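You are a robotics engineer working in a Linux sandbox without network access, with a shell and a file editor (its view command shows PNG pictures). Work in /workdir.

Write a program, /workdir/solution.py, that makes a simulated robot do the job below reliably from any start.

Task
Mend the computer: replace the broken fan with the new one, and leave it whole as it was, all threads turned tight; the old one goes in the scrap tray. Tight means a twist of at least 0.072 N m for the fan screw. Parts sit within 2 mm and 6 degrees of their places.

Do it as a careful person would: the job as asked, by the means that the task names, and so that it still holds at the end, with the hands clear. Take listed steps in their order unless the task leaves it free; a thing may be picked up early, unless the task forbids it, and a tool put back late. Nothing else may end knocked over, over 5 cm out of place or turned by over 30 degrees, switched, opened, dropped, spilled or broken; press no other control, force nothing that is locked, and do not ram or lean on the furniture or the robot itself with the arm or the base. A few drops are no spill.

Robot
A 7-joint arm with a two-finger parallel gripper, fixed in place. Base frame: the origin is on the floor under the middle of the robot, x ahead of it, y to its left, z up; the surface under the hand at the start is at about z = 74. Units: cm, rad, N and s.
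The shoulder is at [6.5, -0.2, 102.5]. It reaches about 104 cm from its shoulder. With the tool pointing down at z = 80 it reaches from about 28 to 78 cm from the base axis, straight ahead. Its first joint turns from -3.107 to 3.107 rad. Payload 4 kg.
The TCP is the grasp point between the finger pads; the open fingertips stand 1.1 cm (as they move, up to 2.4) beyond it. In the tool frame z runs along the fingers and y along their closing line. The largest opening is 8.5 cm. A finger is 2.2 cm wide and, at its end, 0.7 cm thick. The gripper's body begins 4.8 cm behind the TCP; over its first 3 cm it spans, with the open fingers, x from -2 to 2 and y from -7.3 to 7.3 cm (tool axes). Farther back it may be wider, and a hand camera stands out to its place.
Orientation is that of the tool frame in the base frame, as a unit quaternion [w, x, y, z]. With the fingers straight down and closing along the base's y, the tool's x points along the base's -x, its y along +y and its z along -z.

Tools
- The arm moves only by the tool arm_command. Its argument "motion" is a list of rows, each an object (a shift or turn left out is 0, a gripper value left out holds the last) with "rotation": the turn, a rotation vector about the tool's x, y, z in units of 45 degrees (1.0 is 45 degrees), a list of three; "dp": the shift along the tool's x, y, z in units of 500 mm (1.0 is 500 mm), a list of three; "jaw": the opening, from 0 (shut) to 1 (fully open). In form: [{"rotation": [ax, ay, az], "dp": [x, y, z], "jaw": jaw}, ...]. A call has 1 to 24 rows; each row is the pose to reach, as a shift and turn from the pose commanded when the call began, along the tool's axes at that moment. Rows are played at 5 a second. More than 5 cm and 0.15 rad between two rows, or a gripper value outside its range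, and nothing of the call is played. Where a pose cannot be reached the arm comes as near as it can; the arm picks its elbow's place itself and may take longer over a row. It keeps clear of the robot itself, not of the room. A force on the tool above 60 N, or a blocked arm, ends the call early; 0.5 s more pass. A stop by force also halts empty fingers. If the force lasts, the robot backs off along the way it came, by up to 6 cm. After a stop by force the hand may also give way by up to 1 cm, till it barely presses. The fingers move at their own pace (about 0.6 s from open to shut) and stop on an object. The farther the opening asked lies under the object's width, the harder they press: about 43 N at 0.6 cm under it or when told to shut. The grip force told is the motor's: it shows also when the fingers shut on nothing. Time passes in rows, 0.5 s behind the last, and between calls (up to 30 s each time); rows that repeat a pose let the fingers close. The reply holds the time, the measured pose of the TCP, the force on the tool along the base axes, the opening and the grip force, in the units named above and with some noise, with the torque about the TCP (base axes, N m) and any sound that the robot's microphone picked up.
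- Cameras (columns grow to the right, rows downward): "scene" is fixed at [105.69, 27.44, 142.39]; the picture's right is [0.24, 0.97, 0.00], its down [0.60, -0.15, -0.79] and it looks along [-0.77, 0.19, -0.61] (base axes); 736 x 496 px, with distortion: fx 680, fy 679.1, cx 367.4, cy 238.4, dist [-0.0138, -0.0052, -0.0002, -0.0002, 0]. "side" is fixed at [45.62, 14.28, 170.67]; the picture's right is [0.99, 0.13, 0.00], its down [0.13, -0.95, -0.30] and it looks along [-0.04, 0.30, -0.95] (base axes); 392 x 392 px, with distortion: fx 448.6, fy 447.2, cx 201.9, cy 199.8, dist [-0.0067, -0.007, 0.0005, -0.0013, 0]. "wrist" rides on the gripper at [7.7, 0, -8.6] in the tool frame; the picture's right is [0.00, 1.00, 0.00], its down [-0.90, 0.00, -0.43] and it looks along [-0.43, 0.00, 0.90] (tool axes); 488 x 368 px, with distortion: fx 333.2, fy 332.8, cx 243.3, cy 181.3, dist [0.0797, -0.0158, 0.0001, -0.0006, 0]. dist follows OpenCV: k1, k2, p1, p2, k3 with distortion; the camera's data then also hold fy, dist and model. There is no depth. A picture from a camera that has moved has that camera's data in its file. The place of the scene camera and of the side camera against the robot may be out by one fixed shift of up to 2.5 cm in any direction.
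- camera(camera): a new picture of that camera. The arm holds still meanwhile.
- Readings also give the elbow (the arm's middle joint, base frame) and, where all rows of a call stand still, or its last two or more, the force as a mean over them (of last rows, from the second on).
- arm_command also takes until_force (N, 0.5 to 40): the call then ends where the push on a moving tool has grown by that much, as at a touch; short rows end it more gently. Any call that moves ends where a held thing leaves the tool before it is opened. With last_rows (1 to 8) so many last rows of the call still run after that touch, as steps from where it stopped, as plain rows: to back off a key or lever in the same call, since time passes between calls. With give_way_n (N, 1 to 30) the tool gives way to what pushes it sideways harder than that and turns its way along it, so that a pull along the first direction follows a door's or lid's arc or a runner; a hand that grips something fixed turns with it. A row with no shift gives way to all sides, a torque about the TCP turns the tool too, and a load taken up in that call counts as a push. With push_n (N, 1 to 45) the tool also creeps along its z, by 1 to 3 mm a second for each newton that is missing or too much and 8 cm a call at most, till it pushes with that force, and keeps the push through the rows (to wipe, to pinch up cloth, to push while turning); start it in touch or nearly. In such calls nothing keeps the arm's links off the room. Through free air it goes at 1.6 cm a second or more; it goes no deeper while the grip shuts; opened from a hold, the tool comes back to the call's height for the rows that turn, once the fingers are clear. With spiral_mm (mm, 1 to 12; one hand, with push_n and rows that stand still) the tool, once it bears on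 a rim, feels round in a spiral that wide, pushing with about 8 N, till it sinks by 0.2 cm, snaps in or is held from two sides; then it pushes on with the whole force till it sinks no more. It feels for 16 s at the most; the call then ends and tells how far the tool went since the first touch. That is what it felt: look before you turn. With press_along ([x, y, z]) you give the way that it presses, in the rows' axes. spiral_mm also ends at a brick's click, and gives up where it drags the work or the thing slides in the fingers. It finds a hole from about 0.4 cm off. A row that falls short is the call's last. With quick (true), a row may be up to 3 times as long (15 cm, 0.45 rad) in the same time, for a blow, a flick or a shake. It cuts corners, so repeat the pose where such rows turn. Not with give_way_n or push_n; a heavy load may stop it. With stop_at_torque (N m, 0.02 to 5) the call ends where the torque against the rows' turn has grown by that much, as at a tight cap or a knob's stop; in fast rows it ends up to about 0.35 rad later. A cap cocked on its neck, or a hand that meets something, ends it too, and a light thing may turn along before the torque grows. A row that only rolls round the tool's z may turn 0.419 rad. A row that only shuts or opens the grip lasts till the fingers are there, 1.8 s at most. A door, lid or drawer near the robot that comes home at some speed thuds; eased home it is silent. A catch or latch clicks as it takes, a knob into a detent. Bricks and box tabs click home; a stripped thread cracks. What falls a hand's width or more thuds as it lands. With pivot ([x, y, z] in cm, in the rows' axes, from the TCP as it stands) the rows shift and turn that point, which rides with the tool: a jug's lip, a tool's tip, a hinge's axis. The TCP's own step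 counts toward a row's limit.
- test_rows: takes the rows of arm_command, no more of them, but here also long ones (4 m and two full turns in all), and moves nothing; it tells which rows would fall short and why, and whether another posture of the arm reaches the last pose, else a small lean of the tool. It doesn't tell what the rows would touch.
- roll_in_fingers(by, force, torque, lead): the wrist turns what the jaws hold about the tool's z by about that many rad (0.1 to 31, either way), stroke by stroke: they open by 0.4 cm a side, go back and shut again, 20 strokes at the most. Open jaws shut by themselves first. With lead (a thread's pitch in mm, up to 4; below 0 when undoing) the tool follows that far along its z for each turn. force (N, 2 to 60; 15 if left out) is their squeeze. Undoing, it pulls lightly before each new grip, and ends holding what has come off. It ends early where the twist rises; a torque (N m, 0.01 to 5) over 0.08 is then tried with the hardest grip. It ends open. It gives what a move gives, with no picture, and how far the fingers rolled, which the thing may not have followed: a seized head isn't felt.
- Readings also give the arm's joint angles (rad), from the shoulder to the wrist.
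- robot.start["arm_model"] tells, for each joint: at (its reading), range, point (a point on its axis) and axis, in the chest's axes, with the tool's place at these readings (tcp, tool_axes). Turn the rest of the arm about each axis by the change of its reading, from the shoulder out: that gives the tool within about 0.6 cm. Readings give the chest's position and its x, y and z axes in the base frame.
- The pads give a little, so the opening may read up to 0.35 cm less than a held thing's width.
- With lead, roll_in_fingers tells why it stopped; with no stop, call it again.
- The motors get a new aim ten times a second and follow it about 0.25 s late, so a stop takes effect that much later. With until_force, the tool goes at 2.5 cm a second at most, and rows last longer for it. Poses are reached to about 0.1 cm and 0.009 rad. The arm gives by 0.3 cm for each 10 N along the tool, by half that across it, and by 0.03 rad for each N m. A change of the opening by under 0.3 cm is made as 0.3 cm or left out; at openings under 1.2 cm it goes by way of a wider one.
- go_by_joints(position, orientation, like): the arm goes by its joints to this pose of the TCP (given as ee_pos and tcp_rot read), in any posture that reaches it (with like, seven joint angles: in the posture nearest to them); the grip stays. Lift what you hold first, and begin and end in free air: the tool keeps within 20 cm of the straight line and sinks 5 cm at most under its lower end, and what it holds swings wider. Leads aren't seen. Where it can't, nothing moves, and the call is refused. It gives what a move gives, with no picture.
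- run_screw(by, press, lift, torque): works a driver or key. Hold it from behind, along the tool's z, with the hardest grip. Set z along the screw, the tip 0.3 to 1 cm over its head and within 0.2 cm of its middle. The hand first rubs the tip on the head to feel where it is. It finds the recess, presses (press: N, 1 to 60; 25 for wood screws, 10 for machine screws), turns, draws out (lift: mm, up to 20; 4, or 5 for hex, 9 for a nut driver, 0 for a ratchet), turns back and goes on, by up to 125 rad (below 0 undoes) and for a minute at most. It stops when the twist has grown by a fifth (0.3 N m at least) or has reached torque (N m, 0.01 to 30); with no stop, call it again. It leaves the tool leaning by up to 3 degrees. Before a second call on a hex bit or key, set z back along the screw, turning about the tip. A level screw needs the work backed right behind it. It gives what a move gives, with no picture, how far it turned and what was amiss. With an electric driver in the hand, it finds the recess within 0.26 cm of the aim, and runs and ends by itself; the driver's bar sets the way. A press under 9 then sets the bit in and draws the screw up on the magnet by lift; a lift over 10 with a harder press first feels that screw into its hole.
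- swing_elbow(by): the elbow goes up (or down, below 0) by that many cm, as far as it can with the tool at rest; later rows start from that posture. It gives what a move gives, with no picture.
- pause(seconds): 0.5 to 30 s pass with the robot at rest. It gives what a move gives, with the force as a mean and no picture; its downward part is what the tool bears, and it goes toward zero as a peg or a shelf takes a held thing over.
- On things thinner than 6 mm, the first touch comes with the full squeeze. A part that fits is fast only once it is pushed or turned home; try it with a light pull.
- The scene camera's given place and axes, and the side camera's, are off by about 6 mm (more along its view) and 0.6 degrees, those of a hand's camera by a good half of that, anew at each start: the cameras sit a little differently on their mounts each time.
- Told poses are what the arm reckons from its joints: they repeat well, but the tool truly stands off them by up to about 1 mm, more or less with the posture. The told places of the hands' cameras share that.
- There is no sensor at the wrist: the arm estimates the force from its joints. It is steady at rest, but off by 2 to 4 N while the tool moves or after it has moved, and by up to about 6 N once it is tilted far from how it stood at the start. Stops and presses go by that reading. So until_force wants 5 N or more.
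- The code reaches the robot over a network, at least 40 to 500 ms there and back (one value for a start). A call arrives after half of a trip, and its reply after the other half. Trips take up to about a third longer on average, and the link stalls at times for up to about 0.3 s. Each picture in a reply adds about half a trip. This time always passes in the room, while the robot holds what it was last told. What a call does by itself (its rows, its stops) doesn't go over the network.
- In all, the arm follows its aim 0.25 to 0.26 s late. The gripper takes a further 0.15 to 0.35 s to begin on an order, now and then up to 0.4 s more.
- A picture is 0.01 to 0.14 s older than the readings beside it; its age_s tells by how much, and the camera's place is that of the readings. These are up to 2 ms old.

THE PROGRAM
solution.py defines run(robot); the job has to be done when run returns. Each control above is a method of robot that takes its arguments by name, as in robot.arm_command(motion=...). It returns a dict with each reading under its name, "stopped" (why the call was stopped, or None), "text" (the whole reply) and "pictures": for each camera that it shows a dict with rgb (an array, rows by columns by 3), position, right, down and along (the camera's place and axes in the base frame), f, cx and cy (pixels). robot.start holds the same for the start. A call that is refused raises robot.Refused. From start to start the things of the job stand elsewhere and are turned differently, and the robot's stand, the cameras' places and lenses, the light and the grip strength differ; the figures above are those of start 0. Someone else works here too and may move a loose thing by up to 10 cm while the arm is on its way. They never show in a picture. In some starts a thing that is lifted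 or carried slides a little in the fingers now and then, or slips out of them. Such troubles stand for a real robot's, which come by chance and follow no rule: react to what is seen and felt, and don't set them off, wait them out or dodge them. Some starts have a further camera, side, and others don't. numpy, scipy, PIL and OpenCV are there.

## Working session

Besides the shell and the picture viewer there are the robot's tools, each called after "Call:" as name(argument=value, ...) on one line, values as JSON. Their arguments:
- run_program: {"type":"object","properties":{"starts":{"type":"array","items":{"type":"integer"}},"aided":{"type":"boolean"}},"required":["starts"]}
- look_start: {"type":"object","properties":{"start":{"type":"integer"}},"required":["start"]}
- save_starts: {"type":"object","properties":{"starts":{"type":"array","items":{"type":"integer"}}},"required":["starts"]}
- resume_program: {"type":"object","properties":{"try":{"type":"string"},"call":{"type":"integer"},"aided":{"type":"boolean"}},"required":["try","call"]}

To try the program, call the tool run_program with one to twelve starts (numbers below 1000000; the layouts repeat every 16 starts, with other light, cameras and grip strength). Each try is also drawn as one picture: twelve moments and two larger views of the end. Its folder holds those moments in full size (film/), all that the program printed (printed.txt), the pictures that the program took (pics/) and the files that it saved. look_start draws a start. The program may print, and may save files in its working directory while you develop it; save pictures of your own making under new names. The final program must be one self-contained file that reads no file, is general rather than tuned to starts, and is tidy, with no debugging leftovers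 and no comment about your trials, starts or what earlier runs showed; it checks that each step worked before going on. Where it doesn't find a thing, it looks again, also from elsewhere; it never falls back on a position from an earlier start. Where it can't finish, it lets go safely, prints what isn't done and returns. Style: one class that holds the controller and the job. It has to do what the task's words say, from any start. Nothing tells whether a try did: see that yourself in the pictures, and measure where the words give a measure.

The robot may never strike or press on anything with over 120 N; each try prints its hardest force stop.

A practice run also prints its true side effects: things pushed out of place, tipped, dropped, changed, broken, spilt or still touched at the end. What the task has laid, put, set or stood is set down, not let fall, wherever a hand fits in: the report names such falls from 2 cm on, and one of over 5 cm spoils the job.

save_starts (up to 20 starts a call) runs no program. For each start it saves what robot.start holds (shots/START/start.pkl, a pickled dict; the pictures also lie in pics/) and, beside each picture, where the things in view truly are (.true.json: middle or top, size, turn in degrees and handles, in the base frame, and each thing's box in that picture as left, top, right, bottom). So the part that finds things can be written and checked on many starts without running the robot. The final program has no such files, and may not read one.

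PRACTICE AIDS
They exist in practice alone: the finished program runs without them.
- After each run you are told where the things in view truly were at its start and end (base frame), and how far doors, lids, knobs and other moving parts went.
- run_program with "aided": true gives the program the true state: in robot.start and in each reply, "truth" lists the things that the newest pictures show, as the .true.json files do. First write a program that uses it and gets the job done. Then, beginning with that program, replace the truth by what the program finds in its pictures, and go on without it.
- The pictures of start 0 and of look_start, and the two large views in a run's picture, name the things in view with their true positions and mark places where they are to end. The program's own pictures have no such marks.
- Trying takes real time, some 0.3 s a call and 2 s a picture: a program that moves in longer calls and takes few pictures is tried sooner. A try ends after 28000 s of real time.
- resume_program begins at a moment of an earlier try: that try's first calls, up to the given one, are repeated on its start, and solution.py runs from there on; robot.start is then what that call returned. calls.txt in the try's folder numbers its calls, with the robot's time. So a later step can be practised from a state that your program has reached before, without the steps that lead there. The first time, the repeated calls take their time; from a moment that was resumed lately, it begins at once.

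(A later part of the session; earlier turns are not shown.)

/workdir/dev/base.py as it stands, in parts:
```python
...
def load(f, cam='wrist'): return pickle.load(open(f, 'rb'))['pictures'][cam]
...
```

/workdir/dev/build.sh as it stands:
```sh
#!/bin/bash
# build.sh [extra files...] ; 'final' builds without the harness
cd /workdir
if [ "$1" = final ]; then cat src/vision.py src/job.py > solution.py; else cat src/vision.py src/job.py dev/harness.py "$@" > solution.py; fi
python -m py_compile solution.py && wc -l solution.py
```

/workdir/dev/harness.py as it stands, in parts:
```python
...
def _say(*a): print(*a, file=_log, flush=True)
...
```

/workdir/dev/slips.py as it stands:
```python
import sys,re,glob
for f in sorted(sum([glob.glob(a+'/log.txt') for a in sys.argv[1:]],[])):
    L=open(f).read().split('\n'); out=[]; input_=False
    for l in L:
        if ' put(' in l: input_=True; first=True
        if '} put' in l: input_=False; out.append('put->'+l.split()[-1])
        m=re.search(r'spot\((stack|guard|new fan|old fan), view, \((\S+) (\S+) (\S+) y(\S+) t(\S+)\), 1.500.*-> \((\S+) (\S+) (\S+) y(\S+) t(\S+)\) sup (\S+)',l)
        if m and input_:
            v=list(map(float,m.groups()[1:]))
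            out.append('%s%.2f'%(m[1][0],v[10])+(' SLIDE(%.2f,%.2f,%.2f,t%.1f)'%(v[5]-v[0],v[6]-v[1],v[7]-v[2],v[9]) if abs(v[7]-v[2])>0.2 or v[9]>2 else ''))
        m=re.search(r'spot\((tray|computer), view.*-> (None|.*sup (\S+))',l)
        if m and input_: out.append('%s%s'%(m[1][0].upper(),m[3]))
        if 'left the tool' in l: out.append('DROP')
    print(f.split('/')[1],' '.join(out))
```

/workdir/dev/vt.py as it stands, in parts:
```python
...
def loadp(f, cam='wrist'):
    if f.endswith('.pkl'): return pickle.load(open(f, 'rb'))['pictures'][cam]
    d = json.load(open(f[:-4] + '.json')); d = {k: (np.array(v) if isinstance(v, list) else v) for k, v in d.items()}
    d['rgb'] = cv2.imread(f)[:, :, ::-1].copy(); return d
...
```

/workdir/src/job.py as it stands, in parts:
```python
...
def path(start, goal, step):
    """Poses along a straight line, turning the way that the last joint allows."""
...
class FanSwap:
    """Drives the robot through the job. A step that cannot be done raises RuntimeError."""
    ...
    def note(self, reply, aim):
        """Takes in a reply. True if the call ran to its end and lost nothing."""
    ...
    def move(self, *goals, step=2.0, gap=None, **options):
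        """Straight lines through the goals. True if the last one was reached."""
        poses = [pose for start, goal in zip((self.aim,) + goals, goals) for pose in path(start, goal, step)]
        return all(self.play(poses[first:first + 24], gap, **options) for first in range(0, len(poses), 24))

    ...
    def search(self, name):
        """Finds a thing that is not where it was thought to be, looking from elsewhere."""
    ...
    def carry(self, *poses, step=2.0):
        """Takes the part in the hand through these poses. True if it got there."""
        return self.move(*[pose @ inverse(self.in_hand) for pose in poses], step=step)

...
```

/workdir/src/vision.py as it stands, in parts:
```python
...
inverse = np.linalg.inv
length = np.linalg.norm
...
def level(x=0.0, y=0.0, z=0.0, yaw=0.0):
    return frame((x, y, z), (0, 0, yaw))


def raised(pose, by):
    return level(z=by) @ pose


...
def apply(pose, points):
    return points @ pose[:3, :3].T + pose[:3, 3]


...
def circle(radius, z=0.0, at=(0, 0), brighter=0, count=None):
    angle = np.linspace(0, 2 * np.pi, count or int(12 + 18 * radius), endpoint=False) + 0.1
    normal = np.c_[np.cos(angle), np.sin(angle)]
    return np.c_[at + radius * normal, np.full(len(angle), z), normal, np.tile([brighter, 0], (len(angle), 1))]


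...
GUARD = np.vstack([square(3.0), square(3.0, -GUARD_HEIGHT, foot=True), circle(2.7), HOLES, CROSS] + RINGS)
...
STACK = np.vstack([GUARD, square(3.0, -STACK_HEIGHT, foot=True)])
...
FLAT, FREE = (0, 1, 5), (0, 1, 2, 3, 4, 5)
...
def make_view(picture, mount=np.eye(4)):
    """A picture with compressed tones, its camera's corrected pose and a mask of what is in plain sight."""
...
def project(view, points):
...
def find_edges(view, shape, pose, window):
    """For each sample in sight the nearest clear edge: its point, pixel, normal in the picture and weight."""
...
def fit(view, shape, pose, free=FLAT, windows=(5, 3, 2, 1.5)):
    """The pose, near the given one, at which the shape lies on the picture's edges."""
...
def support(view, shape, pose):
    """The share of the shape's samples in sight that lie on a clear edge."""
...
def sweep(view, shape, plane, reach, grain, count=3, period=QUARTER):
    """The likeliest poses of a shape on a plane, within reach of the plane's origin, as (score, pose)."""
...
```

```bash
cd /workdir && ls dev; ls runs | tail -32; for d in runs/029* runs/030* runs/031* runs/032* runs/033* runs/034*; do echo "== $d"; head -c 1500 $d/printed.txt; echo; done
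```

```text
base.py
brief.sh
build.sh
data.py
drop1.py
e1.py
e10.py
e11.py
e12.py
e2.py
e3.py
e4.py
e5.py
e6.py
e7.py
e8.py
e9.py
harness.py
job_v1.py
job_v2.py
out.png
p.sh
p1.py
p2.py
sheet.py
slips.py
t1.py
t10.py
t2.py
t3.py
t4.py
t5.py
t6.py
t7.py
t8.py
t9.py
vision_v1.py
vt.py
028_start17
028_start19
028_start20
028_start21
028_start22
028_start23
028_start24
028_start25
028_start26
028_start27
028_start29
028_start30
029_start2
030_start19
031_start25
032_start19
033_start25
034_start25
035_start13
035_start19
035_start2
035_start4
035_start5
035_start8
036_start8
037_start8
038_start13
038_start32
038_start33
038_start35
038_start38
038_start8
== runs/029_start2
77.9 77.97 tip under guard by -0.19 77.2 75.1 6.0
77.85 77.91 tip under guard by -0.13 77.1 75.1 6.0
77.8 77.8 tip under guard by -0.02 77.2 75.1 6.0
77.75 77.8 tip under guard by -0.02 77.1 75.1 6.0
77.7 77.8 tip under guard by -0.02 77.0 75.1 6.0
77.65 77.74 tip under guard by 0.04 77.1 75.1 6.0
77.6 77.73 tip under guard by 0.05 77.1 75.1 6.0
77.5 77.7 tip under guard by 0.08 77.0 75.1 6.0

== runs/030_start19
21.1 [-17, 165, -1, -9, -12, -15, -17, -20, -22, -25, -26, -28, -29, -31, -33, -34, -36]

== runs/031_start25
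43.1 [1, -178, 5, -21, -24, -25, -26, -27, -28, -29, -30, -31, -32, -33, -34, -35, -36]

== runs/032_start19
20.7 [70, -109]

== runs/033_start25
start 130
0.03 [(130, 7, 102, 98), (120, 4, 110, 108), (119, 4, 106, 104), (120, 7, 95, 90), (120, 9, 84, 78)]
0.05 [(120, 3, 116, 115), (119, 3, 112, 112), (120, 4, 110, 108), (120, 4, 108, 106), (120, 20, 25, 9)]
0.072 [(120, 3, 116, 115), (120, 22, 11, -6), (120, 18, 36, 20), (120, 13, 54, 42), (120, 4, 108, 105)]
0.09 [(121, 22, 13, -6), (119, 3, 106, 104), (120, 22, 13, -6), (120, 9, 80, 73), (120, 5, 97, 93)]
0.11 [(120, 7, 91, 86), (119, 9, 77, 70), (120, 6, 99, 96), (120, 8, 88, 82), (120, 14, 53, 41)]
0.14 [(120, None, -7, -14), (120, 23, 11, 0), (120, None, -7, -19), (107, 7, 77, 73), (120, 24, 0, -17)]
stopped in row 24: the torque grew by the amount asked; the commanded pose is now the measured one

== runs/034_start25
original 0 [(4, 40)]
2 strokes at 3 N [25, 22] 22 [(4, 62)]
7 strokes at 4 N [14, 14, 13, 11, 10, -13, -13] -13 [(4, 22)]
13 strokes at 0 N [21, 19, 18, 15, 15, 14, 13, 13, 12, 12, 11, 10, 8] 8 [(4, 49)]
7 strokes at 43 N [-20, -22, -23, -24, -25, -26, -27] -27 [(4, -26), (6, -24), (8, 12)]
```

```bash
cd /workdir && for d in 030_start19 032_start19 033_start25 034_start25; do echo "#### $d"; awk '/^def run/{n++} {a[NR]=$0; if ($0 ~ /^def run/) last=NR} END{for(i=last;i<=NR;i++) print a[i]}' runs/$d/solution.py; done
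```

```text
#### 030_start19
def run(robot):
    s = FanSwap(robot); s.table = 74.0
    def yaw():
        T = [t for t in robot.camera(camera='wrist')['truth'] + robot.camera(camera='scene')['truth'] if t['name'] == 'fan screw' and 'centre' in t]
        T = [t for t in T if length(np.array(t['centre'][:2]) - s.aim[:2, 3]) < 1]
        return int(T[0]['yaw']) if T else None
    out = []
    s.strokes(2, -1); out.append(yaw())
    s.roll(-np.pi, SCREW_GAP)
    for k in range(16):
        s.roll(np.pi, 0); r = s.reading
        s.roll(-np.pi, SCREW_GAP)
        out.append(yaw())
        if 'heard' in r['text']: print(k, [l for l in r['text'].split('\n') if 'heard' in l])
    print(r['finger_force'], out)
#### 032_start19
def run(robot):
    s = FanSwap(robot); s.table = 74.0
    def yaw():
        T = [t for t in robot.camera(camera='wrist')['truth'] + robot.camera(camera='scene')['truth'] if t['name'] == 'fan screw' and 'centre' in t]
        T = [t for t in T if length(np.array(t['centre'][:2]) - s.aim[:2, 3]) < 1]
        return int(T[0]['yaw']) if T else None
    out = []
    s.roll(np.pi, SCREW_GAP)
    for k in range(16):
        s.roll(-np.pi, 0); r = s.reading
        s.roll(np.pi, SCREW_GAP)
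        out.append(yaw())
        if len(out) > 1 and None not in out[-2:] and abs(out[-1] - out[-2]) > 60: break
    print(r['finger_force'], out)
#### 033_start25
def run(robot):
    import re
    s = FanSwap(robot); s.table = 74.0
    def yaw():
        T = [t for t in robot.camera(camera='wrist')['truth'] if t['name'] == 'fan screw' and 'centre' in t]
        T = [t for t in T if length(np.array(t['centre'][:2]) - s.aim[:2, 3]) < 1]
        return int(T[0]['yaw']) if T else None
    def spin(a, n, **k):
        rep = robot.arm_command(motion=[{'rotation': [0, 0, a * i / n / (np.pi / 4)]} for i in range(1, n + 1)], **k)
        return rep
    spin(-0.8, 4)
    s.reading = robot.pause(seconds=0.5); s.aim = s.tool()
    s.grip(0)
    spin(-np.radians(130), 12)
    y = yaw(); print('start', y)
    for thr in (0.03, 0.05, 0.072, 0.09, 0.11, 0.14):
        out = []
        for rep in range(5):
            j0 = robot.pause(seconds=0.5)['joint angles'][6]
            r = spin(np.radians(y + 30), 24, stop_at_torque=thr)
            m = re.search(r'row (\d+)', r['stopped'] or '')
            y1 = yaw()
            out.append((y, int(m[1]) if m else None, round(y - np.degrees(abs(r['joint angles'][6] - j0))), y1))
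            spin(-np.radians(120 - y1), 10); y = yaw()
        print(thr, out)
    print(r['stopped'])
#### 034_start25
def run(robot):
    s = FanSwap(robot); s.table = 74.0
    def yaw():
        T = [t for t in robot.camera(camera='wrist')['truth'] if t['name'] == 'fan screw' and 'centre' in t]
        T = [t for t in T if length(np.array(t['centre'][:2]) - s.aim[:2, 3]) < 1]
        return int(T[0]['yaw']) if T else None
    home = s.aim @ level(yaw=-np.pi)
    s.roll(-np.pi / 2, SCREW_GAP)
    def back(pose):
        s.reading = robot.pause(seconds=0.5); s.aim = s.tool(); s.grip(SCREW_GAP); s.move(pose)
    mid = s.aim
    def gauge(tag):
        out = []; y0 = yaw()
        for F in (4, 6, 8, 10, 12, 14, 16, 18, 21, 24, 28, 33, 40):
            r = robot.roll_in_fingers(by=-0.7, force=F); y = yaw(); out.append((F, y)); back(mid)
            if y - y0 > 15: break
        print(tag, y0, out)
    gauge('original')
    for n, gap in ((2, 0.8), (7, 0.8), (13, 0.8), (7, 0.0)):
        s.move(home); out = []
        for k in range(n):
            s.roll(np.pi, gap); f = s.reading['finger_force']; s.roll(-np.pi, SCREW_GAP); out.append(yaw())
        s.move(mid)
        gauge('%d strokes at %.0f N %s' % (n, f, out))
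```

```bash
cd /workdir && cat > dev/tortA.py <<'EOF'


# ---- injected slips: each part once, at a height over its seat (A) or along the way (B)
MODE = 'A'
_init = FanSwap.__init__
def _init2(self, robot):
    _init(self, robot)
    self.rng = np.random.default_rng(int(robot.start['pictures']['scene']['rgb'].sum()))
    self.todo = {'stack', 'new fan', 'guard'}
    if MODE != 'A': self.todo = {str(self.rng.choice(sorted(self.todo)))}
FanSwap.__init__ = _init2
def _drop(self, why):
    print('INJECT', self.held, why); _say('INJECT', self.held, why)
    self.todo.discard(self.held)
    self.robot.arm_command(motion=[{'jaw': 6.5 / 8.5}] * 3)
    self.note(self.robot.arm_command(motion=[{'jaw': 0}] * 2), self.aim)
    return False
_lift = FanSwap.lift
def _lift2(self, top):
    if self.held in self.todo and MODE == 'A':
        h = self.rng.uniform(0.8, 4.0)
        self.carry(raised(self.aim @ self.in_hand, h), step=0.8)
        return _drop(self, 'h %.1f' % h)
    return _lift(self, top)
FanSwap.lift = _lift2
_carry = FanSwap.carry
def _carry2(self, *poses, step=2.0):
    if self.held in self.todo and MODE == 'B' and len(poses) == 1 and step == 2.0:
        way = path(self.aim, poses[0] @ inverse(self.in_hand), 0.5)
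        f = self.rng.uniform(0.05, 0.999)
        self.move(way[int(f * len(way))])
        return _drop(self, 'f %.2f' % f)
    return _carry(self, *poses, step=step)
FanSwap.carry = _carry2
EOF
dev/build.sh dev/tortA.py; python - <<'EOF'
import json,glob
for f in glob.glob('/workdir/shots/0/pics/*scene*.true.json'):
    t=json.load(open(f))
    for x in (t if isinstance(t,list) else t['things']): print({k:v for k,v in x.items() if k!='box'})
EOF
```

```text
973 solution.py
{'name': 'new fan', 'centre': [31.6, 34.4, 74.7], 'size': [6.0, 6.0, 1.5], 'yaw': -76.0, 'tilt': 0, 'foot_top_z': [74.0, 75.5]}
{'name': 'finger guard', 'centre': [55.0, 42.9, 80.3], 'size': [6.0, 6.0, 0.8], 'yaw': 0.0, 'tilt': 0, 'foot_top_z': [79.9, 80.7]}
{'name': 'fan screw', 'centre': [52.6, 40.4, 79.5], 'size': [0.9, 0.9, 3.1], 'yaw': 0.0, 'tilt': 0, 'foot_top_z': [78.0, 81.1]}
{'name': 'fan screw', 'centre': [57.5, 45.3, 79.5], 'size': [0.9, 0.9, 3.1], 'yaw': 0.0, 'tilt': 0, 'foot_top_z': [78.0, 81.1]}
{'name': 'broken fan', 'centre': [55.0, 42.9, 79.1], 'size': [6.0, 6.0, 1.5], 'yaw': 0.0, 'tilt': 0, 'foot_top_z': [78.4, 79.9]}
{'name': 'scrap tray', 'top': [37.5, 57.7, 74.4], 'size': [10.6, 10.6], 'yaw': -18.0}
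{'name': 'scrap tray', 'centre': [37.5, 57.7, 75.1], 'size': [11.5, 11.5, 2.2], 'yaw': -18.0, 'tilt': 0, 'foot_top_z': [74.0, 76.2]}
{'name': 'mini computer', 'centre': [55.0, 42.9, 77.2], 'size': [13.0, 13.0, 6.5], 'yaw': 0.0, 'tilt': 0, 'foot_top_z': [74.0, 80.5]}
```

Call:
run_program(starts=[36,37,39,41,42,43,44,46], aided=true)

```text
start 36: the program ran to its end; ended at 999 s after 382 calls; force stops 0; side effects: none; picture: runs/039_start36/film.png
truly, at the start (base frame, cm): new fan middle [25.6, 40.8, 74.7], turned -90.0 degrees; finger guard middle [50.0, 42.9, 80.3], turned 0.0 degrees; fan screw middle [47.6, 40.4, 79.5], turned 0.0 degrees; fan screw middle [52.5, 45.3, 79.5], turned 0.0 degrees; broken fan middle [50.0, 42.9, 79.1], turned 0.0 degrees; scrap tray top [33.2, 52.7, 74.4], turned 19.0 degrees; yellow cross screwdriver middle [66.9, 36.4, 75.5], turned 31.0 degrees; mini computer middle [50.0, 42.9, 77.2], turned 0.0 degrees
truly, at the end (base frame, cm): new fan middle [50.0, 42.8, 79.1], turned 90.0 degrees; finger guard middle [50.0, 42.9, 80.3], turned 0.0 degrees; fan screw middle [47.5, 40.4, 79.5], turned 154.0 degrees; fan screw middle [52.5, 45.3, 79.5], turned 118.0 degrees; broken fan middle [33.1, 53.1, 75.1], turned -161.0 degrees; scrap tray top [33.2, 52.7, 74.4], turned 19.0 degrees; scrap tray middle [33.2, 52.7, 75.1], turned 19.0 degrees; leaflet middle [36.7, 74.8, 87.3], turned 5.0 degrees; mini computer middle [50.0, 42.9, 77.2], turned 0.0 degrees; yellow cross screwdriver middle [66.9, 36.4, 75.5], turned 31.0 degrees
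INJECT stack h 2.2
The stack slipped out of the fingers.
INJECT new fan h 3.4
The new fan slipped out of the fingers.
INJECT guard h 2.6
The guard slipped out of the fingers.
The new fan is fitted, its screws are tight and the old one lies in the tray.

start 37: the program ran to its end; ended at 1102 s after 378 calls; force stops 0; side effects: none; picture: runs/039_start37/film.png
truly, at the start (base frame, cm): new fan middle [19.1, 50.9, 74.7], turned -85.0 degrees; finger guard middle [45.0, 42.9, 80.3], turned 0.0 degrees; fan screw middle [42.6, 40.4, 79.5], turned 0.0 degrees; fan screw middle [47.5, 45.3, 79.5], turned 0.0 degrees; broken fan middle [45.0, 42.9, 79.1], turned 0.0 degrees; scrap tray top [30.3, 54.6, 74.4], turned -7.0 degrees; mini computer middle [45.0, 42.9, 77.2], turned 0.0 degrees; yellow cross screwdriver middle [61.3, 38.2, 75.5], turned 31.0 degrees
truly, at the end (base frame, cm): new fan middle [45.0, 42.9, 79.1], turned -91.0 degrees; finger guard middle [44.9, 42.8, 80.3], turned -1.0 degrees; fan screw middle [42.5, 40.4, 79.5], turned 89.0 degrees; fan screw middle [47.4, 45.3, 79.5], turned 122.0 degrees; broken fan middle [30.5, 54.7, 75.1], turned 83.0 degrees; scrap tray top [30.3, 54.6, 74.4], turned -7.0 degrees; scrap tray middle [30.3, 54.6, 75.1], turned -7.0 degrees; leaflet middle [41.9, 72.6, 87.3], turned -1.0 degrees; mini computer middle [44.9, 42.8, 77.2], turned -1.0 degrees; yellow cross screwdriver middle [61.3, 38.2, 75.5], turned 31.0 degrees
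INJECT stack h 1.9
The stack slipped out of the fingers.
INJECT new fan h 3.5
The new fan slipped out of the fingers.
INJECT guard h 2.4
The guard slipped out of the fingers.
The new fan is fitted, its screws are tight and the old one lies in the tray.

start 39: the program ran to its end; ended at 1041 s after 410 calls; force stops 0; side effects: none; picture: runs/039_start39/film.png
truly, at the start (base frame, cm): new fan middle [33.1, 38.4, 74.7], turned -80.0 degrees; finger guard middle [55.0, 42.9, 80.3], turned 0.0 degrees; fan screw middle [52.6, 40.4, 79.5], turned 0.0 degrees; fan screw middle [57.5, 45.3, 79.5], turned 0.0 degrees; broken fan middle [55.0, 42.9, 79.1], turned 0.0 degrees; scrap tray top [37.3, 50.6, 74.4], turned -18.0 degrees
truly, at the end (base frame, cm): new fan middle [55.0, 43.0, 79.1], turned -90.0 degrees; finger guard middle [55.0, 43.0, 80.3], turned 0.0 degrees; fan screw middle [52.5, 40.5, 79.5], turned 173.0 degrees; fan screw middle [57.4, 45.4, 79.5], turned 167.0 degrees; broken fan middle [37.5, 50.4, 75.1], turned 72.0 degrees; scrap tray top [37.3, 50.6, 74.4], turned -18.0 degrees; scrap tray middle [37.3, 50.6, 75.1], turned -18.0 degrees; mini computer middle [55.0, 43.0, 77.2], turned 0.0 degrees; leaflet middle [51.9, 78.5, 87.3], turned 3.0 degrees; yellow cross screwdriver middle [72.0, 37.6, 75.5], turned 25.0 degrees
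INJECT stack h 3.0
The stack slipped out of the fingers.
INJECT new fan h 2.6
The new fan slipped out of the fingers.
INJECT guard h 3.4
The guard slipped out of the fingers.
The new fan is fitted, its screws are tight and the old one lies in the tray.

start 41: the program ran to its end; ended at 418 s after 145 calls; force stops 0; side effects: none; picture: runs/039_start41/film.png
truly, at the start (base frame, cm): new fan middle [29.5, 37.2, 74.7], turned -95.0 degrees; finger guard middle [50.0, 42.9, 80.3], turned 0.0 degrees; fan screw middle [47.6, 40.4, 79.5], turned 0.0 degrees; fan screw middle [52.5, 45.3, 79.5], turned 0.0 degrees; broken fan middle [50.0, 42.9, 79.1], turned 0.0 degrees; scrap tray top [29.3, 52.0, 74.4], turned -6.0 degrees
truly, at the end (base frame, cm): new fan middle [29.5, 37.2, 74.7], turned -95.0 degrees; finger guard middle [50.1, 42.9, 80.3], turned 0.0 degrees; fan screw middle [47.6, 40.4, 79.9], turned -170.0 degrees; fan screw middle [52.5, 45.4, 79.9], turned -178.0 degrees; broken fan middle [50.1, 42.9, 79.1], turned 0.0 degrees; scrap tray top [29.3, 52.0, 74.4], turned -6.0 degrees; mini computer middle [50.1, 42.9, 77.2], turned 0.0 degrees; yellow cross screwdriver middle [67.5, 37.4, 75.5], turned 25.0 degrees; scrap tray middle [29.3, 52.0, 75.1], turned -6.0 degrees; leaflet middle [49.1, 77.9, 87.3], turned -3.0 degrees
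INJECT stack h 0.9
Stopped: the arm was stopped while carrying the stack. Not done: put the old fan in the tray, fit the new fan, fit the guard, tighten the screws, look the work over.

start 42: the program ran to its end; ended at 553 s after 223 calls; force stops 0; side effects: none; picture: runs/039_start42/film.png
truly, at the start (base frame, cm): new fan middle [30.4, 29.8, 74.7], turned 25.0 degrees; finger guard middle [45.0, 37.9, 80.3], turned 0.0 degrees; fan screw middle [42.6, 35.4, 79.5], turned 0.0 degrees; fan screw middle [47.5, 40.3, 79.5], turned 0.0 degrees; broken fan middle [45.0, 37.9, 79.1], turned 0.0 degrees; scrap tray top [25.4, 47.5, 74.4], turned -82.0 degrees; mini computer middle [45.0, 37.9, 77.2], turned 0.0 degrees; yellow cross screwdriver middle [61.4, 32.8, 75.5], turned 28.0 degrees; scrap tray middle [25.4, 47.5, 75.1], turned -82.0 degrees
truly, at the end (base frame, cm): new fan middle [44.8, 37.9, 79.1], turned 0.0 degrees; finger guard middle [44.8, 37.9, 80.3], turned 0.0 degrees; fan screw middle [42.3, 35.5, 79.9], turned -150.0 degrees; fan screw middle [47.3, 40.4, 79.9], turned -180.0 degrees; broken fan middle [25.4, 47.4, 75.1], turned 8.0 degrees; scrap tray top [25.4, 47.5, 74.4], turned -82.0 degrees; mini computer middle [44.8, 37.9, 77.2], turned 0.0 degrees; yellow cross screwdriver middle [61.4, 32.8, 75.5], turned 28.0 degrees; scrap tray middle [25.4, 47.5, 75.1], turned -82.0 degrees; leaflet middle [48.9, 71.3, 87.3], turned 18.0 degrees
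INJECT stack h 1.9
The stack slipped out of the fingers.
INJECT new fan h 2.5
The new fan slipped out of the fingers.
INJECT guard h 3.2
The guard slipped out of the fingers.
Stopped: the guard is not seen in the hand. Not done: fit the guard, tighten the screws, look the work over.

start 43: the program ran to its end; ended at 404 s after 145 calls; force stops 0; side effects: none; picture: runs/039_start43/film.png
truly, at the start (base frame, cm): new fan middle [26.5, 38.2, 74.7], turned 108.0 degrees; finger guard middle [40.0, 47.9, 80.3], turned 0.0 degrees; broken fan middle [40.0, 47.9, 79.1], turned 0.0 degrees; scrap tray top [24.0, 56.5, 74.4], turned -24.0 degrees; yellow cross screwdriver middle [58.0, 42.4, 75.5], turned 36.0 degrees
truly, at the end (base frame, cm): new fan middle [26.5, 38.2, 74.7], turned 108.0 degrees; finger guard middle [40.1, 48.0, 80.3], turned 0.0 degrees; fan screw middle [37.7, 45.5, 79.9], turned 165.0 degrees; fan screw middle [42.5, 50.4, 79.9], turned 165.0 degrees; broken fan middle [40.1, 48.0, 79.1], turned 0.0 degrees; scrap tray top [24.0, 56.5, 74.4], turned -24.0 degrees; mini computer middle [40.1, 48.0, 77.2], turned 0.0 degrees; yellow cross screwdriver middle [58.0, 42.4, 75.5], turned 36.0 degrees; scrap tray middle [24.0, 56.5, 75.1], turned -24.0 degrees; leaflet middle [36.3, 80.5, 87.3], turned -13.0 degrees
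INJECT stack h 1.0
Stopped: the arm was stopped while carrying the stack. Not done: put the old fan in the tray, fit the new fan, fit the guard, tighten the screws, look the work over.

start 44: the program ran to its end; ended at 969 s after 386 calls; force stops 0; side effects: none; picture: runs/039_start44/film.png
truly, at the start (base frame, cm): new fan middle [25.0, 35.6, 74.7], turned 178.0 degrees; finger guard middle [45.0, 42.9, 80.3], turned 0.0 degrees; fan screw middle [42.6, 40.4, 79.5], turned 0.0 degrees; fan screw middle [47.5, 45.3, 79.5], turned 0.0 degrees; broken fan middle [45.0, 42.9, 79.1], turned 0.0 degrees; scrap tray top [26.0, 51.5, 74.4], turned -27.0 degrees; scrap tray middle [26.0, 51.5, 75.1], turned -27.0 degrees
truly, at the end (base frame, cm): new fan middle [45.0, 43.0, 79.1], turned 180.0 degrees; finger guard middle [45.0, 42.9, 80.3], turned 0.0 degrees; fan screw middle [42.5, 40.5, 79.5], turned 128.0 degrees; fan screw middle [47.4, 45.4, 79.5], turned 133.0 degrees; broken fan middle [26.6, 52.5, 75.1], turned 63.0 degrees; scrap tray top [26.0, 51.5, 74.4], turned -27.0 degrees; scrap tray middle [26.0, 51.5, 75.1], turned -27.0 degrees; mini computer middle [45.0, 42.9, 77.2], turned 0.0 degrees; leaflet middle [49.0, 76.0, 87.3], turned 14.0 degrees; yellow cross screwdriver middle [62.1, 38.0, 75.5], turned 35.0 degrees
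INJECT stack h 3.2
The stack slipped out of the fingers.
INJECT new fan h 1.2
The new fan slipped out of the fingers.
INJECT guard h 1.0
The guard slipped out of the fingers.
The new fan is fitted, its screws are tight and the old one lies in the tray.

start 46: the program ran to its end; ended at 1084 s after 414 calls; force stops 0; side effects: none; picture: runs/039_start46/film.png
truly, at the start (base frame, cm): new fan middle [27.6, 33.3, 74.7], turned 21.0 degrees; finger guard middle [45.0, 37.9, 80.3], turned 0.0 degrees; fan screw middle [42.6, 35.4, 79.5], turned 0.0 degrees; fan screw middle [47.5, 40.3, 79.5], turned 0.0 degrees; broken fan middle [45.0, 37.9, 79.1], turned 0.0 degrees; scrap tray top [28.3, 46.7, 74.4], turned -13.0 degrees; scrap tray middle [28.3, 46.7, 75.1], turned -13.0 degrees
truly, at the end (base frame, cm): new fan middle [45.0, 38.0, 79.1], turned 0.0 degrees; finger guard middle [45.0, 37.9, 80.3], turned 0.0 degrees; fan screw middle [42.5, 35.5, 79.5], turned 91.0 degrees; fan screw middle [47.4, 40.4, 79.5], turned 95.0 degrees; broken fan middle [28.5, 46.9, 75.1], turned 77.0 degrees; scrap tray top [28.3, 46.7, 74.4], turned -13.0 degrees; scrap tray middle [28.3, 46.7, 75.1], turned -13.0 degrees; mini computer middle [45.0, 38.0, 77.2], turned 0.0 degrees; leaflet middle [44.4, 70.6, 87.3], turned 15.0 degrees; yellow cross screwdriver middle [66.0, 33.1, 75.5], turned 39.0 degrees
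INJECT stack h 3.0
The stack slipped out of the fingers.
INJECT new fan h 1.7
The new fan slipped out of the fingers.
INJECT guard h 3.0
The guard slipped out of the fingers.
The new fan is fitted, its screws are tight and the old one lies in the tray.
```

```bash
cd /workdir && for s in 41 43; do echo == $s; grep -A12 INJECT runs/039_start$s/log.txt | cut -c1-200; done; echo == 42; tail -22 runs/039_start42/log.txt | cut -c1-250; ls runs/039_start42/pics | tail -3; grep -h -E 'spot\((guard|stack), view, \[4' runs/03[589]*/log.txt | awk '{print $NF}' | sort -n | uniq -c | tr '\n' ' '
```

```text
== 41
INJECT stack h 0.9
 411.2   } put -> False
 411.2 stand_clear() {
 412.6   move((50.17 42.93 73.96 y90.1 t0.0), step=0.316, until_force=6) -> False p[50.09, 42.92, 81.32] e[0. 0. 0.] F[-0.4, -0.1, -1.3] gap6.00/36 stopped in row 3: the force on the tool changed by 
 414.2   grip(7.400) -> None p[50.09, 42.92, 81.32] e[0. 0. 0.] F[-0.2, -0.1, -1.3] gap7.39/0  
 416.2   move((50.09 42.93 83.82 y89.9 t0.2), (50.09 42.93 86.96 y89.9 t0.2), step=1.200) -> True p[50.11, 42.94, 87.0] e[0.02 0.01 0.04] F[-1.3, 0.3, -0.5] gap7.39/0  
 417.9   move((50.09 42.93 94.96 y89.9 t0.2)) -> True p[50.11, 42.85, 95.01] e[ 0.02 -0.08  0.05] F[-0.7, -0.4, -0.9] gap7.39/0  
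 417.9 } stand_clear -> None
== 43
INJECT stack h 1.0
 397.9   } put -> False
 397.9 stand_clear() {
 399.0   move((40.21 47.97 73.97 y90.2 t0.0), step=0.318, until_force=6) -> False p[40.21, 47.98, 81.43] e[0. 0. 0.] F[-0.3, -0.1, -1.9] gap5.99/26 stopped in row 3: the force on the tool changed by 
 400.3   grip(7.400) -> None p[40.21, 47.98, 81.42] e[ 0.    0.   -0.01] F[0.0, 0.3, -2.2] gap7.45/0  
 402.1   move((40.20 47.97 83.93 y90.0 t0.2), (40.20 47.97 86.97 y90.0 t0.2), step=1.200) -> True p[40.18, 47.98, 86.97] e[-0.02  0.01 -0.  ] F[1.7, 0.2, -1.2] gap7.39/0  
 403.8   move((40.20 47.97 94.97 y90.0 t0.2)) -> True p[40.26, 47.91, 94.9] e[ 0.06 -0.06 -0.07] F[-2.0, 2.1, -0.6] gap7.45/0  
 403.8 } stand_clear -> None
== 42
 501.7   take(guard) {
 501.7     grasp_of(guard, (25.44 47.52 76.67 y8.3 t0.0)) -> (25.44 47.52 77.81 y98.3 t0.0)
 508.3     move((25.44 47.52 81.31 y98.3 t0.0), gap=7.400) -> True p[25.44, 47.47, 81.14] e[ 0.   -0.05 -0.17] F[0.1, 0.0, -0.2] gap7.40/0  
           PIC wrist new[44.8, 37.9, 79.1] y0.0 t0; guard[25.5, 47.4, 76.3] y8.0 t0; screw[23.4, 44.7, 75.9] y-144.0 t0; screw[27.5, 50.2, 75.9] y-172.0 t0; bro[25.5, 47.4, 75.1] y8.0 t0; compu[44.8, 37.9, 77.2] y0.0 t0;
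 508.3     spot(guard, view, [1:(25.44 47.52 76.67 y8.3 t0.0)], 0.300, n6) -> (25.39 47.54 76.65 y8.4 t0.2) sup 0.74
 511.1     move((25.44 47.52 77.81 y98.3 t0.0), step=0.400, until_force=8) -> True p[25.45, 47.47, 77.59] e[ 0.01 -0.05 -0.22] F[1.8, 0.6, -0.9] gap7.40/0  
 512.9     grip(0) -> None p[25.39, 47.49, 77.74] e[-0.05 -0.03 -0.07] F[1.6, 0.9, 2.7] gap6.00/36  
 512.9   } take -> True
 512.9   put(computer) {
 512.9     lift(84.073) {
 515.9       move((25.44 47.52 80.21 y98.3 t0.0), (25.44 47.52 85.21 y98.3 t0.0), (25.44 47.52 85.21 y98.3 t0.0), step=0.800) -> True p[25.43, 47.56, 85.04] e[-0.01  0.04 -0.17] F[0.4, 0.7, -0.1] gap6.00/36  
 515.9     } lift -> True
 518.7     move((44.71 38.00 85.21 y89.9 t0.0), step=2.000) -> True p[44.56, 38.0, 85.13] e[-0.15 -0.   -0.08] F[-0.6, -0.3, -0.6] gap6.00/35  
           PIC wrist new[44.8, 37.9, 79.1] y0.0 t0; guard[44.7, 38.0, 83.8] y0.0 t0; screw[42.2, 35.6, 83.0] y-152.0 t0; screw[47.1, 40.5, 83.0] y180.0 t0; bro[25.4, 47.4, 75.1] y8.0 t0; compu[44.8, 37.9, 77.2] y0.0 t0;
 518.7     spot(guard, view, [4:(44.56 38.00 84.00 y0.0 t0.3)], 1.500, n6) -> None
 518.7     spot(guard, view, [432:(44.56 39.11 74.01 y-0.0 t14.3)], 2, n6) -> None
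 518.7 stand_clear() {
 547.8   move((44.71 38.00 73.97 y89.9 t0.0), step=0.478, until_force=6) -> False p[44.7, 37.95, 81.71] e[0. 0. 0.] F[1.1, -0.6, 0.9] gap6.00/35 stopped in row 10: the force on the tool changed b 
 549.2   grip(7.400) -> None p[44.7, 37.95, 81.71] e[0. 0. 0.] F[1.0, -0.7, 0.3] gap7.40/0  
 551.0   move((44.69 37.96 84.21 y89.9 t0.3), (44.69 37.96 86.97 y89.9 t0.3), step=1.200) -> True p[44.67, 38.03, 87.01] e[-0.02  0.07  0.04] F[0.5, 0.7, -0.2] gap7.40/0  
 552.5   move((44.69 37.96 94.97 y89.9 t0.3)) -> True p[44.66, 37.94, 94.99] e[-0.03 -0.02  0.02] F[1.1, 0.7, -0.3] gap7.40/0  
 552.5 } stand_clear -> None
258_wrist.png
264_wrist.json
264_wrist.png
      2 None       1 0.55       2 0.56       3 0.57       1 0.58       2 0.59       2 0.60       2 0.61       4 0.62       8 0.63       4 0.64       4 0.65       7 0.66       3 0.67       1 0.68       1 0.69       4 0.70       2 0.71       4 0.72       5 0.73       4 0.74       2 0.75       3 0.76       6 0.77       3 0.79       5 0.80       2 0.81       4 0.82       1 0.83       2 0.85 
```

```bash
cd /workdir && cat dev/vt.py | head -60; cat runs/039_start42/pics/264_wrist.json
```

```text
import sys, pickle, json, glob, os, time
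sys.path.insert(0, '/workdir/src')
from vision import *
def loadp(f, cam='wrist'):
    if f.endswith('.pkl'): return pickle.load(open(f, 'rb'))['pictures'][cam]
    d = json.load(open(f[:-4] + '.json')); d = {k: (np.array(v) if isinstance(v, list) else v) for k, v in d.items()}
    d['rgb'] = cv2.imread(f)[:, :, ::-1].copy(); return d
def draw(view, items, sc=2):
    im = cv2.resize(view['rgb'][:, :, ::-1], None, fx=sc, fy=sc, interpolation=cv2.INTER_CUBIC)
    for shape, pose in items:
        for u in project(view, apply(pose, showing(view, shape, pose)[:, :3])):
            if np.abs(u).max() < 3000: cv2.circle(im, tuple(int(round(x * 8)) for x in (u + .5) * sc - .5), 8, (0, 255, 0), -1, cv2.LINE_AA, 3)
    return im
def ps(p): return '(%.3f %.3f %.3f y%.2f t%.2f)' % (*p[:3, 3], np.degrees(yaw_of(p)), np.degrees(tilt_of(p)))
{"position": [44.59, 30.44, 93.8], "right": [-1.0, -0.0024, -0.0004], "down": [-0.0023, 0.904, 0.4276], "along": [-0.0006, 0.4276, -0.904], "f": 333.2, "cx": 243.3, "cy": 181.3, "fy": 332.8, "dist": [0.0797, -0.0158, 0.0001, -0.0006, 0], "model": "radial", "age_s": 0.035}
```

View /workdir/runs/039_start42/pics/264_wrist.png

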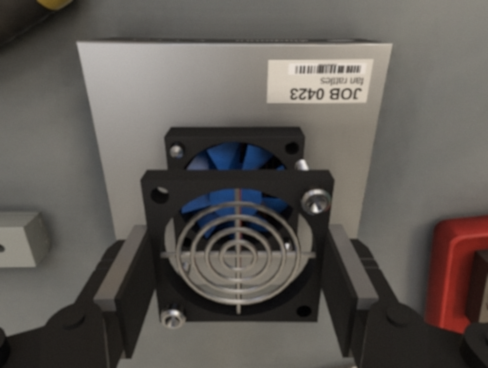

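```bash
cd /workdir && cat > dev/slips2.py <<'EOF'
import re,glob,sys,numpy as np
for pat in sys.argv[1:]:
  for d in sorted(glob.glob('/workdir/runs/'+pat)):
    out=[]
    for l in open(d+'/log.txt'):
        m=re.search(r'spot\((guard|stack|new fan|old fan), view, \[4:\((\S+) (\S+) (\S+) y(\S+) t(\S+)\)\], 1.500, n6\) -> \((\S+) (\S+) (\S+) y(\S+) t(\S+)\)',l)
        if m:
            v=np.array(m.groups()[1:],float); dd=v[5:]-v[:5]
            if np.abs(dd[:3]).max()>0.2 or abs(dd[4])>1.5: out.append((l.split()[0],m[1],np.round(dd,2).tolist()))
        if 'left the tool' in l or 'heard' in l: out.append(l.strip()[:60]+' ... '+l.strip()[-90:])
    if out: print(d.split('/')[-1],*out,sep='\n   ')
EOF
python dev/slips2.py '035*' '038*' '039*'; python dev/slips.py 2>&1 | tail -20
```

```text
035_start13
   ('481.2', 'new fan', [-0.08, 0.02, -0.33, 0.0, 0.3])
035_start5
   ('493.7', 'guard', [-0.2, -0.1, 0.09, 0.1, 0.2])
039_start37
   ('533.4', 'new fan', [-0.03, -0.06, -0.33, 0.2, 0.0])
```

```bash
cd /workdir && cat dev/slips.py; python dev/slips.py runs/020_* runs/028_* 2>&1 | tail -30; grep -l -i 'slipped' runs/0[0-3][0-8]*/printed.txt
```

```text
import sys,re,glob
for f in sorted(sum([glob.glob(a+'/log.txt') for a in sys.argv[1:]],[])):
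    L=open(f).read().split('\n'); out=[]; input_=False
    for l in L:
        if ' put(' in l: input_=True; first=True
        if '} put' in l: input_=False; out.append('put->'+l.split()[-1])
        m=re.search(r'spot\((stack|guard|new fan|old fan), view, \((\S+) (\S+) (\S+) y(\S+) t(\S+)\), 1.500.*-> \((\S+) (\S+) (\S+) y(\S+) t(\S+)\) sup (\S+)',l)
        if m and input_:
            v=list(map(float,m.groups()[1:]))
            out.append('%s%.2f'%(m[1][0],v[10])+(' SLIDE(%.2f,%.2f,%.2f,t%.1f)'%(v[5]-v[0],v[6]-v[1],v[7]-v[2],v[9]) if abs(v[7]-v[2])>0.2 or v[9]>2 else ''))
        m=re.search(r'spot\((tray|computer), view.*-> (None|.*sup (\S+))',l)
        if m and input_: out.append('%s%s'%(m[1][0].upper(),m[3]))
        if 'left the tool' in l: out.append('DROP')
    print(f.split('/')[1],' '.join(out))
020_start0 s0.64 T0.66 s0.68 put->True n0.86 C0.95 n0.88 C0.92 n0.84 C0.91 n0.88 put->True g0.66 C0.89 g0.74 C0.89 g0.76 put->True
020_start2 DROP put->False s0.63 T0.55 s0.66 put->True n0.86 C0.95 n0.87 C0.96 n0.87 put->True g0.60 C0.90 g0.66 C0.87 g0.79 put->True
028_start17 s0.64 T0.65 s0.68 put->True n0.85 C0.96 n0.87 C0.95 n0.85 n0.84 C0.96 n0.88 C0.96 n0.84 put->True g0.55 C0.88 g0.60 C0.88 g0.68 put->True
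028_start19 s0.65 T0.63 s0.67 put->True n0.86 C0.95 n0.87 C0.94 n0.86 put->True g0.64 C0.96 g0.71 C0.91 g0.76 put->True
028_start20 s0.67 T0.61 s0.69 put->True n0.83 C0.95 n0.86 C0.96 n0.84 put->True g0.67 C0.93 g0.71 C0.92 g0.79 put->True
028_start21 s0.61 T0.61 s0.68 SLIDE(0.06,-0.05,-0.28,t0.4) put->True n0.86 C0.96 n0.88 C0.96 n0.86 put->True g0.66 C0.94 g0.72 C0.89 g0.79 g0.63 C0.77 g0.71 C0.75 g0.77 put->True
028_start22 s0.58 T0.56 s0.61 put->True s0.60 T0.61 s0.64 put->True s0.60 T0.53 s0.61 put->True n0.81 C0.67 n0.84 C0.91 n0.86 put->True g0.58 C0.92 g0.64 C0.92 g0.70 put->True o0.90 TNone
028_start23 s0.60 TNone
028_start24 s0.65 T0.53 s0.70 put->True n0.89 C0.94 n0.86 C0.85 n0.84 put->True g0.72 C0.77 g0.78 C0.75 g0.82 put->True
028_start25 s0.59 T0.68 s0.66 put->True
028_start26 s0.64 T0.55 s0.69 put->True n0.87 C0.96 n0.88 C0.97 n0.87 put->True g0.64 C0.94 g0.68 C0.91 g0.72 put->True
028_start27 s0.62 T0.59 s0.67 put->True n0.86 C0.94 n0.84 C0.93 n0.87 put->True g0.68 C0.91 g0.75 C0.87 g0.79 put->True
028_start29 s0.59 T0.59 s0.65 put->True n0.89 C0.97 n0.89 C0.96 n0.88 put->True g0.74 C0.86 g0.80 C0.88 g0.86 put->True
028_start30 s0.65 T0.52 s0.65 put->True n0.80 C0.95 n0.84 C0.96 n0.84 put->True g0.74 C0.81 g0.75 C0.82 g0.74 put->True
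runs/020_start2/printed.txt
```

```bash
cd /workdir && awk '$1>=478 && $1<=509' runs/039_start42/log.txt | grep -E 'move|grip|travel' | sed -E 's/ +/ /g' | cut -c1-190; grep -rh -o 'stopped in row [0-9]*: the force.*' runs/0[01]*/printed.txt | sed -E 's/[0-9.]+/N/g' | sort | uniq -c | sort -rn | head -5
```

```text
 478.8 move((44.76 37.95 83.05 y89.8 t0.3), (44.76 37.95 86.97 y89.8 t0.3), step=1.200) -> True p[44.7, 37.95, 86.99] e[-0.06 -0. 0.02] F[1.1, -0.1, -1.2] gap7.40/0 
 480.5 move((44.71 38.04 86.97 y90.2 t0.0), step=2.500) -> True p[44.62, 38.06, 86.96] e[-0.09 0.02 -0.01] F[0.9, -0.9, -0.9] gap7.40/0 
 480.5 travel((44.71 38.04 86.97 y90.2 t0.0)) -> True p[44.62, 38.06, 86.96] e[-0.09 0.02 -0.01] F[0.9, -0.9, -0.9] gap7.40/0 J[0.951, 0.723, 0.305, 1.414, -0.227, 1.045, -2.176]
 485.0 move((25.40 47.51 86.97 y98.4 t0.0), step=2.500) -> True p[25.3, 47.54, 86.88] e[-0.1 0.03 -0.09] F[1.4, -0.4, -0.3] gap7.40/0 
 485.0 travel((25.40 47.51 86.97 y98.4 t0.0)) -> True p[25.3, 47.54, 86.88] e[-0.1 0.03 -0.09] F[1.4, -0.4, -0.3] gap7.40/0 J[1.354, 0.661, 0.278, 1.534, -0.195, 0.976, -2.45]
 486.9 move((25.40 47.49 81.31 y98.4 t0.0), gap=7.400) -> True p[25.34, 47.51, 81.2] e[-0.06 0.02 -0.11] F[1.2, -0.4, -0.2] gap7.40/0 
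 489.6 move((25.40 47.49 77.81 y98.4 t0.0), step=0.400, until_force=8) -> True p[25.39, 47.46, 77.59] e[-0.01 -0.03 -0.22] F[1.4, 0.4, -0.4] gap7.40/0 
 491.7 grip(0) -> None p[25.42, 47.48, 77.7] e[ 0.02 -0.01 -0.11] F[0.8, 0.4, 0.9] gap6.00/35 
 493.1 move((25.40 47.49 81.00 y98.4 t0.0), step=0.800) -> True p[25.38, 47.51, 80.86] e[-0.02 0.02 -0.14] F[0.3, -0.5, -0.4] gap6.00/35 
 498.2 grip(7.400) -> None p[25.37, 47.48, 80.86] e[-0.03 -0.01 -0.14] F[0.3, -0.5, -0.1] gap7.40/0 
 500.0 move((25.40 47.49 83.50 y98.4 t0.0), (25.40 47.49 86.97 y98.4 t0.0), step=1.200) -> True p[25.31, 47.5, 86.87] e[-0.09 0.01 -0.1 ] F[1.0, 0.8, -1.0] gap7.40/0 
 501.7 move((25.37 47.49 86.97 y98.2 t0.0), step=2.500) -> True p[25.32, 47.5, 86.83] e[-0.05 0.01 -0.14] F[1.1, 0.9, -1.1] gap7.40/0 
 501.7 travel((25.37 47.49 86.97 y98.2 t0.0)) -> True p[25.32, 47.5, 86.83] e[-0.05 0.01 -0.14] F[1.1, 0.9, -1.1] gap7.40/0 J[1.36, 0.661, 0.286, 1.536, -0.204, 0.974, -2.443]
 508.3 move((25.44 47.52 81.31 y98.3 t0.0), gap=7.400) -> True p[25.44, 47.47, 81.14] e[ 0. -0.05 -0.17] F[0.1, 0.0, -0.2] gap7.40/0 
     10 stopped in row N: the force on the tool changed by as much as was asked; the commanded pose now lies on the row's line, as far along as the tool got
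      1 stopped in row N: the force on the tool passed its limit at N N (the readings are from after the stop); the commanded pose is now the measured one
```

```bash
cd /workdir && cat > dev/data2.py <<'EOF'
"""in-hand pictures of v2 logs: (file, name, expected pose, truth line)"""
import re,glob,pickle,sys
sys.path.insert(0,'/workdir/dev')
from vt import *
def inhand(pats):
    out=[]
    for pat in pats:
        for d in sorted(glob.glob('/workdir/runs/'+pat)):
            files=[f for f in sorted(glob.glob(d+'/pics/*_wrist.png')) if not f.endswith('000_wrist.png')]
            k=-1; pic=None
            L=open(d+'/log.txt').read().split('\n')
            n=sum('PIC wrist' in l for l in L)
            if n!=len(files): print('mismatch',d,n,len(files)); continue
            for l in L:
                if 'PIC wrist' in l: k+=1; pic=l
                m=re.search(r'spot\((guard|stack|new fan|old fan), view, \[4:\((\S+) (\S+) (\S+) y(\S+) t(\S+)\)\], 1.500',l)
                if m:
                    v=[float(x) for x in m.groups()[1:]]
                    out.append((files[k],m[1],level(*v[:3],np.radians(v[3])),pic))
    return out
if __name__=='__main__':
    D=inhand(['035*','038*','039*']); print(len(D)); pickle.dump(D,open('/tmp/H.pkl','wb'))
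EOF
python dev/data2.py; cat > dev/t11.py <<'EOF'
import sys; sys.path.insert(0,'/workdir/dev')
from vt import *
D=pickle.load(open('/tmp/H.pkl','rb'))
res={}
for f,name,exp,pic in D:
    if name=='new fan': continue
    v=make_view(loadp(f))
    base={'guard':GUARD,'stack':STACK}[name]
    loose=base.copy(); loose[:,5]=0
    row=[]
    for sh in (base,loose):
        best=max((s for z in (0,.5,1,1.5) for s in sweep(v,sh,raised(exp,-z),1.5,0.06)),key=lambda s:s[0])[1]
        p=fit(v,sh,best,FREE)
        wrong=max(support(v,sh,fit(v,sh,p@level(dx,dy,0,dyaw),FREE,(2,1.5))) for dx,dy,dyaw in ((.5,0,0),(0,.5,0),(0,-.5,0),(0,0,.3),(1,1,0)))
        row+=[support(v,sh,p),wrong,*p[:3,3]-exp[:3,3]]
    res.setdefault(name,[]).append(row)
    if row[0]<0.57: print(f,np.round(row,2))
for n,r in res.items():
    r=np.array(r); print(n,len(r)); print(np.round(np.percentile(r,[0,5,50,95,100],axis=0),2))
EOF
python dev/t11.py
```

```text
148
/workdir/runs/035_start5/pics/161_wrist.png [ 0.54  0.35  0.19  0.06 -0.27  0.57  0.41  0.19  0.06 -0.27]
/workdir/runs/035_start5/pics/199_wrist.png [ 0.56  0.42 -0.03 -0.29 -0.16  0.56  0.44 -0.02 -0.29 -0.16]
/workdir/runs/038_start38/pics/182_wrist.png [ 0.57  0.37 -0.02  0.18  0.1   0.6   0.39 -0.02  0.18  0.1 ]
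/workdir/runs/038_start38/pics/225_wrist.png [0.56 0.38 0.28 0.18 0.13 0.58 0.45 0.28 0.18 0.12]
/workdir/runs/039_start39/pics/194_wrist.png [ 0.25  0.23 -1.15  0.85 -1.68  0.32  0.33 -1.16  0.88 -1.69]
/workdir/runs/039_start39/pics/197_wrist.png [ 0.24  0.26 -1.1   0.75 -1.54  0.32  0.38 -0.86  0.64 -1.34]
/workdir/runs/039_start39/pics/262_wrist.png [ 0.29  0.27  0.4  -0.48  0.39  0.35  0.32  0.42 -0.41  0.28]
/workdir/runs/039_start39/pics/264_wrist.png [ 0.25  0.21  0.25  0.35 -0.07  0.34  0.3   0.23  0.18  0.16]
/workdir/runs/039_start39/pics/268_wrist.png [ 0.3   0.22  0.4  -0.42 -0.08  0.36  0.35  0.39 -0.46  0.01]
/workdir/runs/039_start42/pics/264_wrist.png [ 0.49  0.37  0.22 -0.16  0.38  0.5   0.38  0.22 -0.16  0.38]
stack 36
[[ 0.24  0.23 -1.15 -0.3  -1.68  0.32  0.33 -1.16 -0.3  -1.69]
 [ 0.47  0.33 -0.45 -0.2  -0.73  0.41  0.37 -0.39 -0.2  -0.68]
 [ 0.64  0.42 -0.01  0.02  0.05  0.66  0.45 -0.02  0.03  0.05]
 [ 0.8   0.56  0.33  0.51  0.45  0.8   0.58  0.37  0.48  0.27]
 [ 0.85  0.58  0.38  0.85  0.56  0.84  0.6   0.37  0.88  0.28]]
guard 57
[[ 0.25  0.21 -0.27 -0.48 -0.45  0.34  0.3  -0.27 -0.46 -0.45]
 [ 0.45  0.35 -0.23 -0.31 -0.37  0.47  0.37 -0.23 -0.31 -0.37]
 [ 0.72  0.52  0.   -0.02  0.03  0.72  0.54  0.    0.    0.04]
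 [ 0.82  0.6   0.41  0.2   0.43  0.82  0.61  0.42  0.2   0.34]
 [ 0.85  0.64  0.45  0.35  0.51  0.85  0.66  0.45  0.2   0.48]]
```

```bash
cd /workdir && cat > dev/t12.py <<'EOF'
import sys; sys.path.insert(0,'/workdir/dev')
from vt import *
D=pickle.load(open('/tmp/H.pkl','rb'))
ims=[]
for key in ('039_start42/pics/264','035_start5/pics/161','038_start38/pics/225','039_start39/pics/194'):
    f,name,exp,pic=[d for d in D if key in d[0]][0]
    v=make_view(loadp(f)); sh={'guard':GUARD,'stack':STACK}[name]
    best=max((s for z in (0,.5,1,1.5) for s in sweep(v,sh,raised(exp,-z),1.5,0.06)),key=lambda s:s[0])[1]
    p=fit(v,sh,best,FREE)
    pts,px,_,w=find_edges(v,sh,p,2); at=project(v,apply(p,pts)); ok=(length(at-px,axis=1)<0.8)&(w>0.3)
    sc=3; im=cv2.resize(np.uint8(255*(v['rgb'][:,:,::-1]/255)**0.6),None,fx=sc,fy=sc,interpolation=cv2.INTER_CUBIC)
    for u,o in zip(at,ok): cv2.circle(im,tuple(int(round(x*8)) for x in (u+.5)*sc-.5),12,(0,255,0) if o else (0,0,255),-1,cv2.LINE_AA,3)
    ims.append(im[130*sc:350*sc,125*sc:365*sc]); print(pic)
cv2.imwrite('dev/out.png',np.vstack([np.hstack(ims[:2]),np.hstack(ims[2:])]))
EOF
python dev/t12.py
```

```text
           PIC wrist new[44.8, 37.9, 79.1] y0.0 t0; guard[44.7, 38.0, 83.8] y0.0 t0; screw[42.2, 35.6, 83.0] y-152.0 t0; screw[47.1, 40.5, 83.0] y180.0 t0; bro[25.4, 47.4, 75.1] y8.0 t0; compu[44.8, 37.9, 77.2] y0.0 t0;
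           PIC wrist new[19.1, 50.9, 74.7] y-85.0 t0; guard[30.1, 54.7, 83.7] y82.0 t0; screw[32.2, 52.0, 82.9] y34.0 t0; screw[28.0, 57.5, 82.9] y-74.0 t0; bro[30.1, 54.7, 82.5] y82.0 t0; compu[44.8, 42.6, 77.2] y0.0 t0;
           PIC wrist new[45.1, 37.8, 79.1] y90.0 t0; guard[45.2, 37.9, 83.8] y0.0 t0; screw[42.8, 35.4, 83.0] y156.0 t0; screw[47.7, 40.3, 83.0] y157.0 t0; bro[20.1, 42.8, 75.1] y91.0 t0; compu[45.1, 37.8, 77.2] y0.0 t0;
           PIC wrist new[33.1, 38.4, 74.7] y-80.0 t0; guard[37.6, 50.7, 83.6] y72.0 t0; screw[39.1, 47.6, 82.9] y-88.0 t0; screw[36.1, 53.8, 82.9] y-92.0 t0; bro[37.6, 50.7, 82.5] y72.0 t0; compu[55.3, 42.9, 77.2] y1.0 t0;
```

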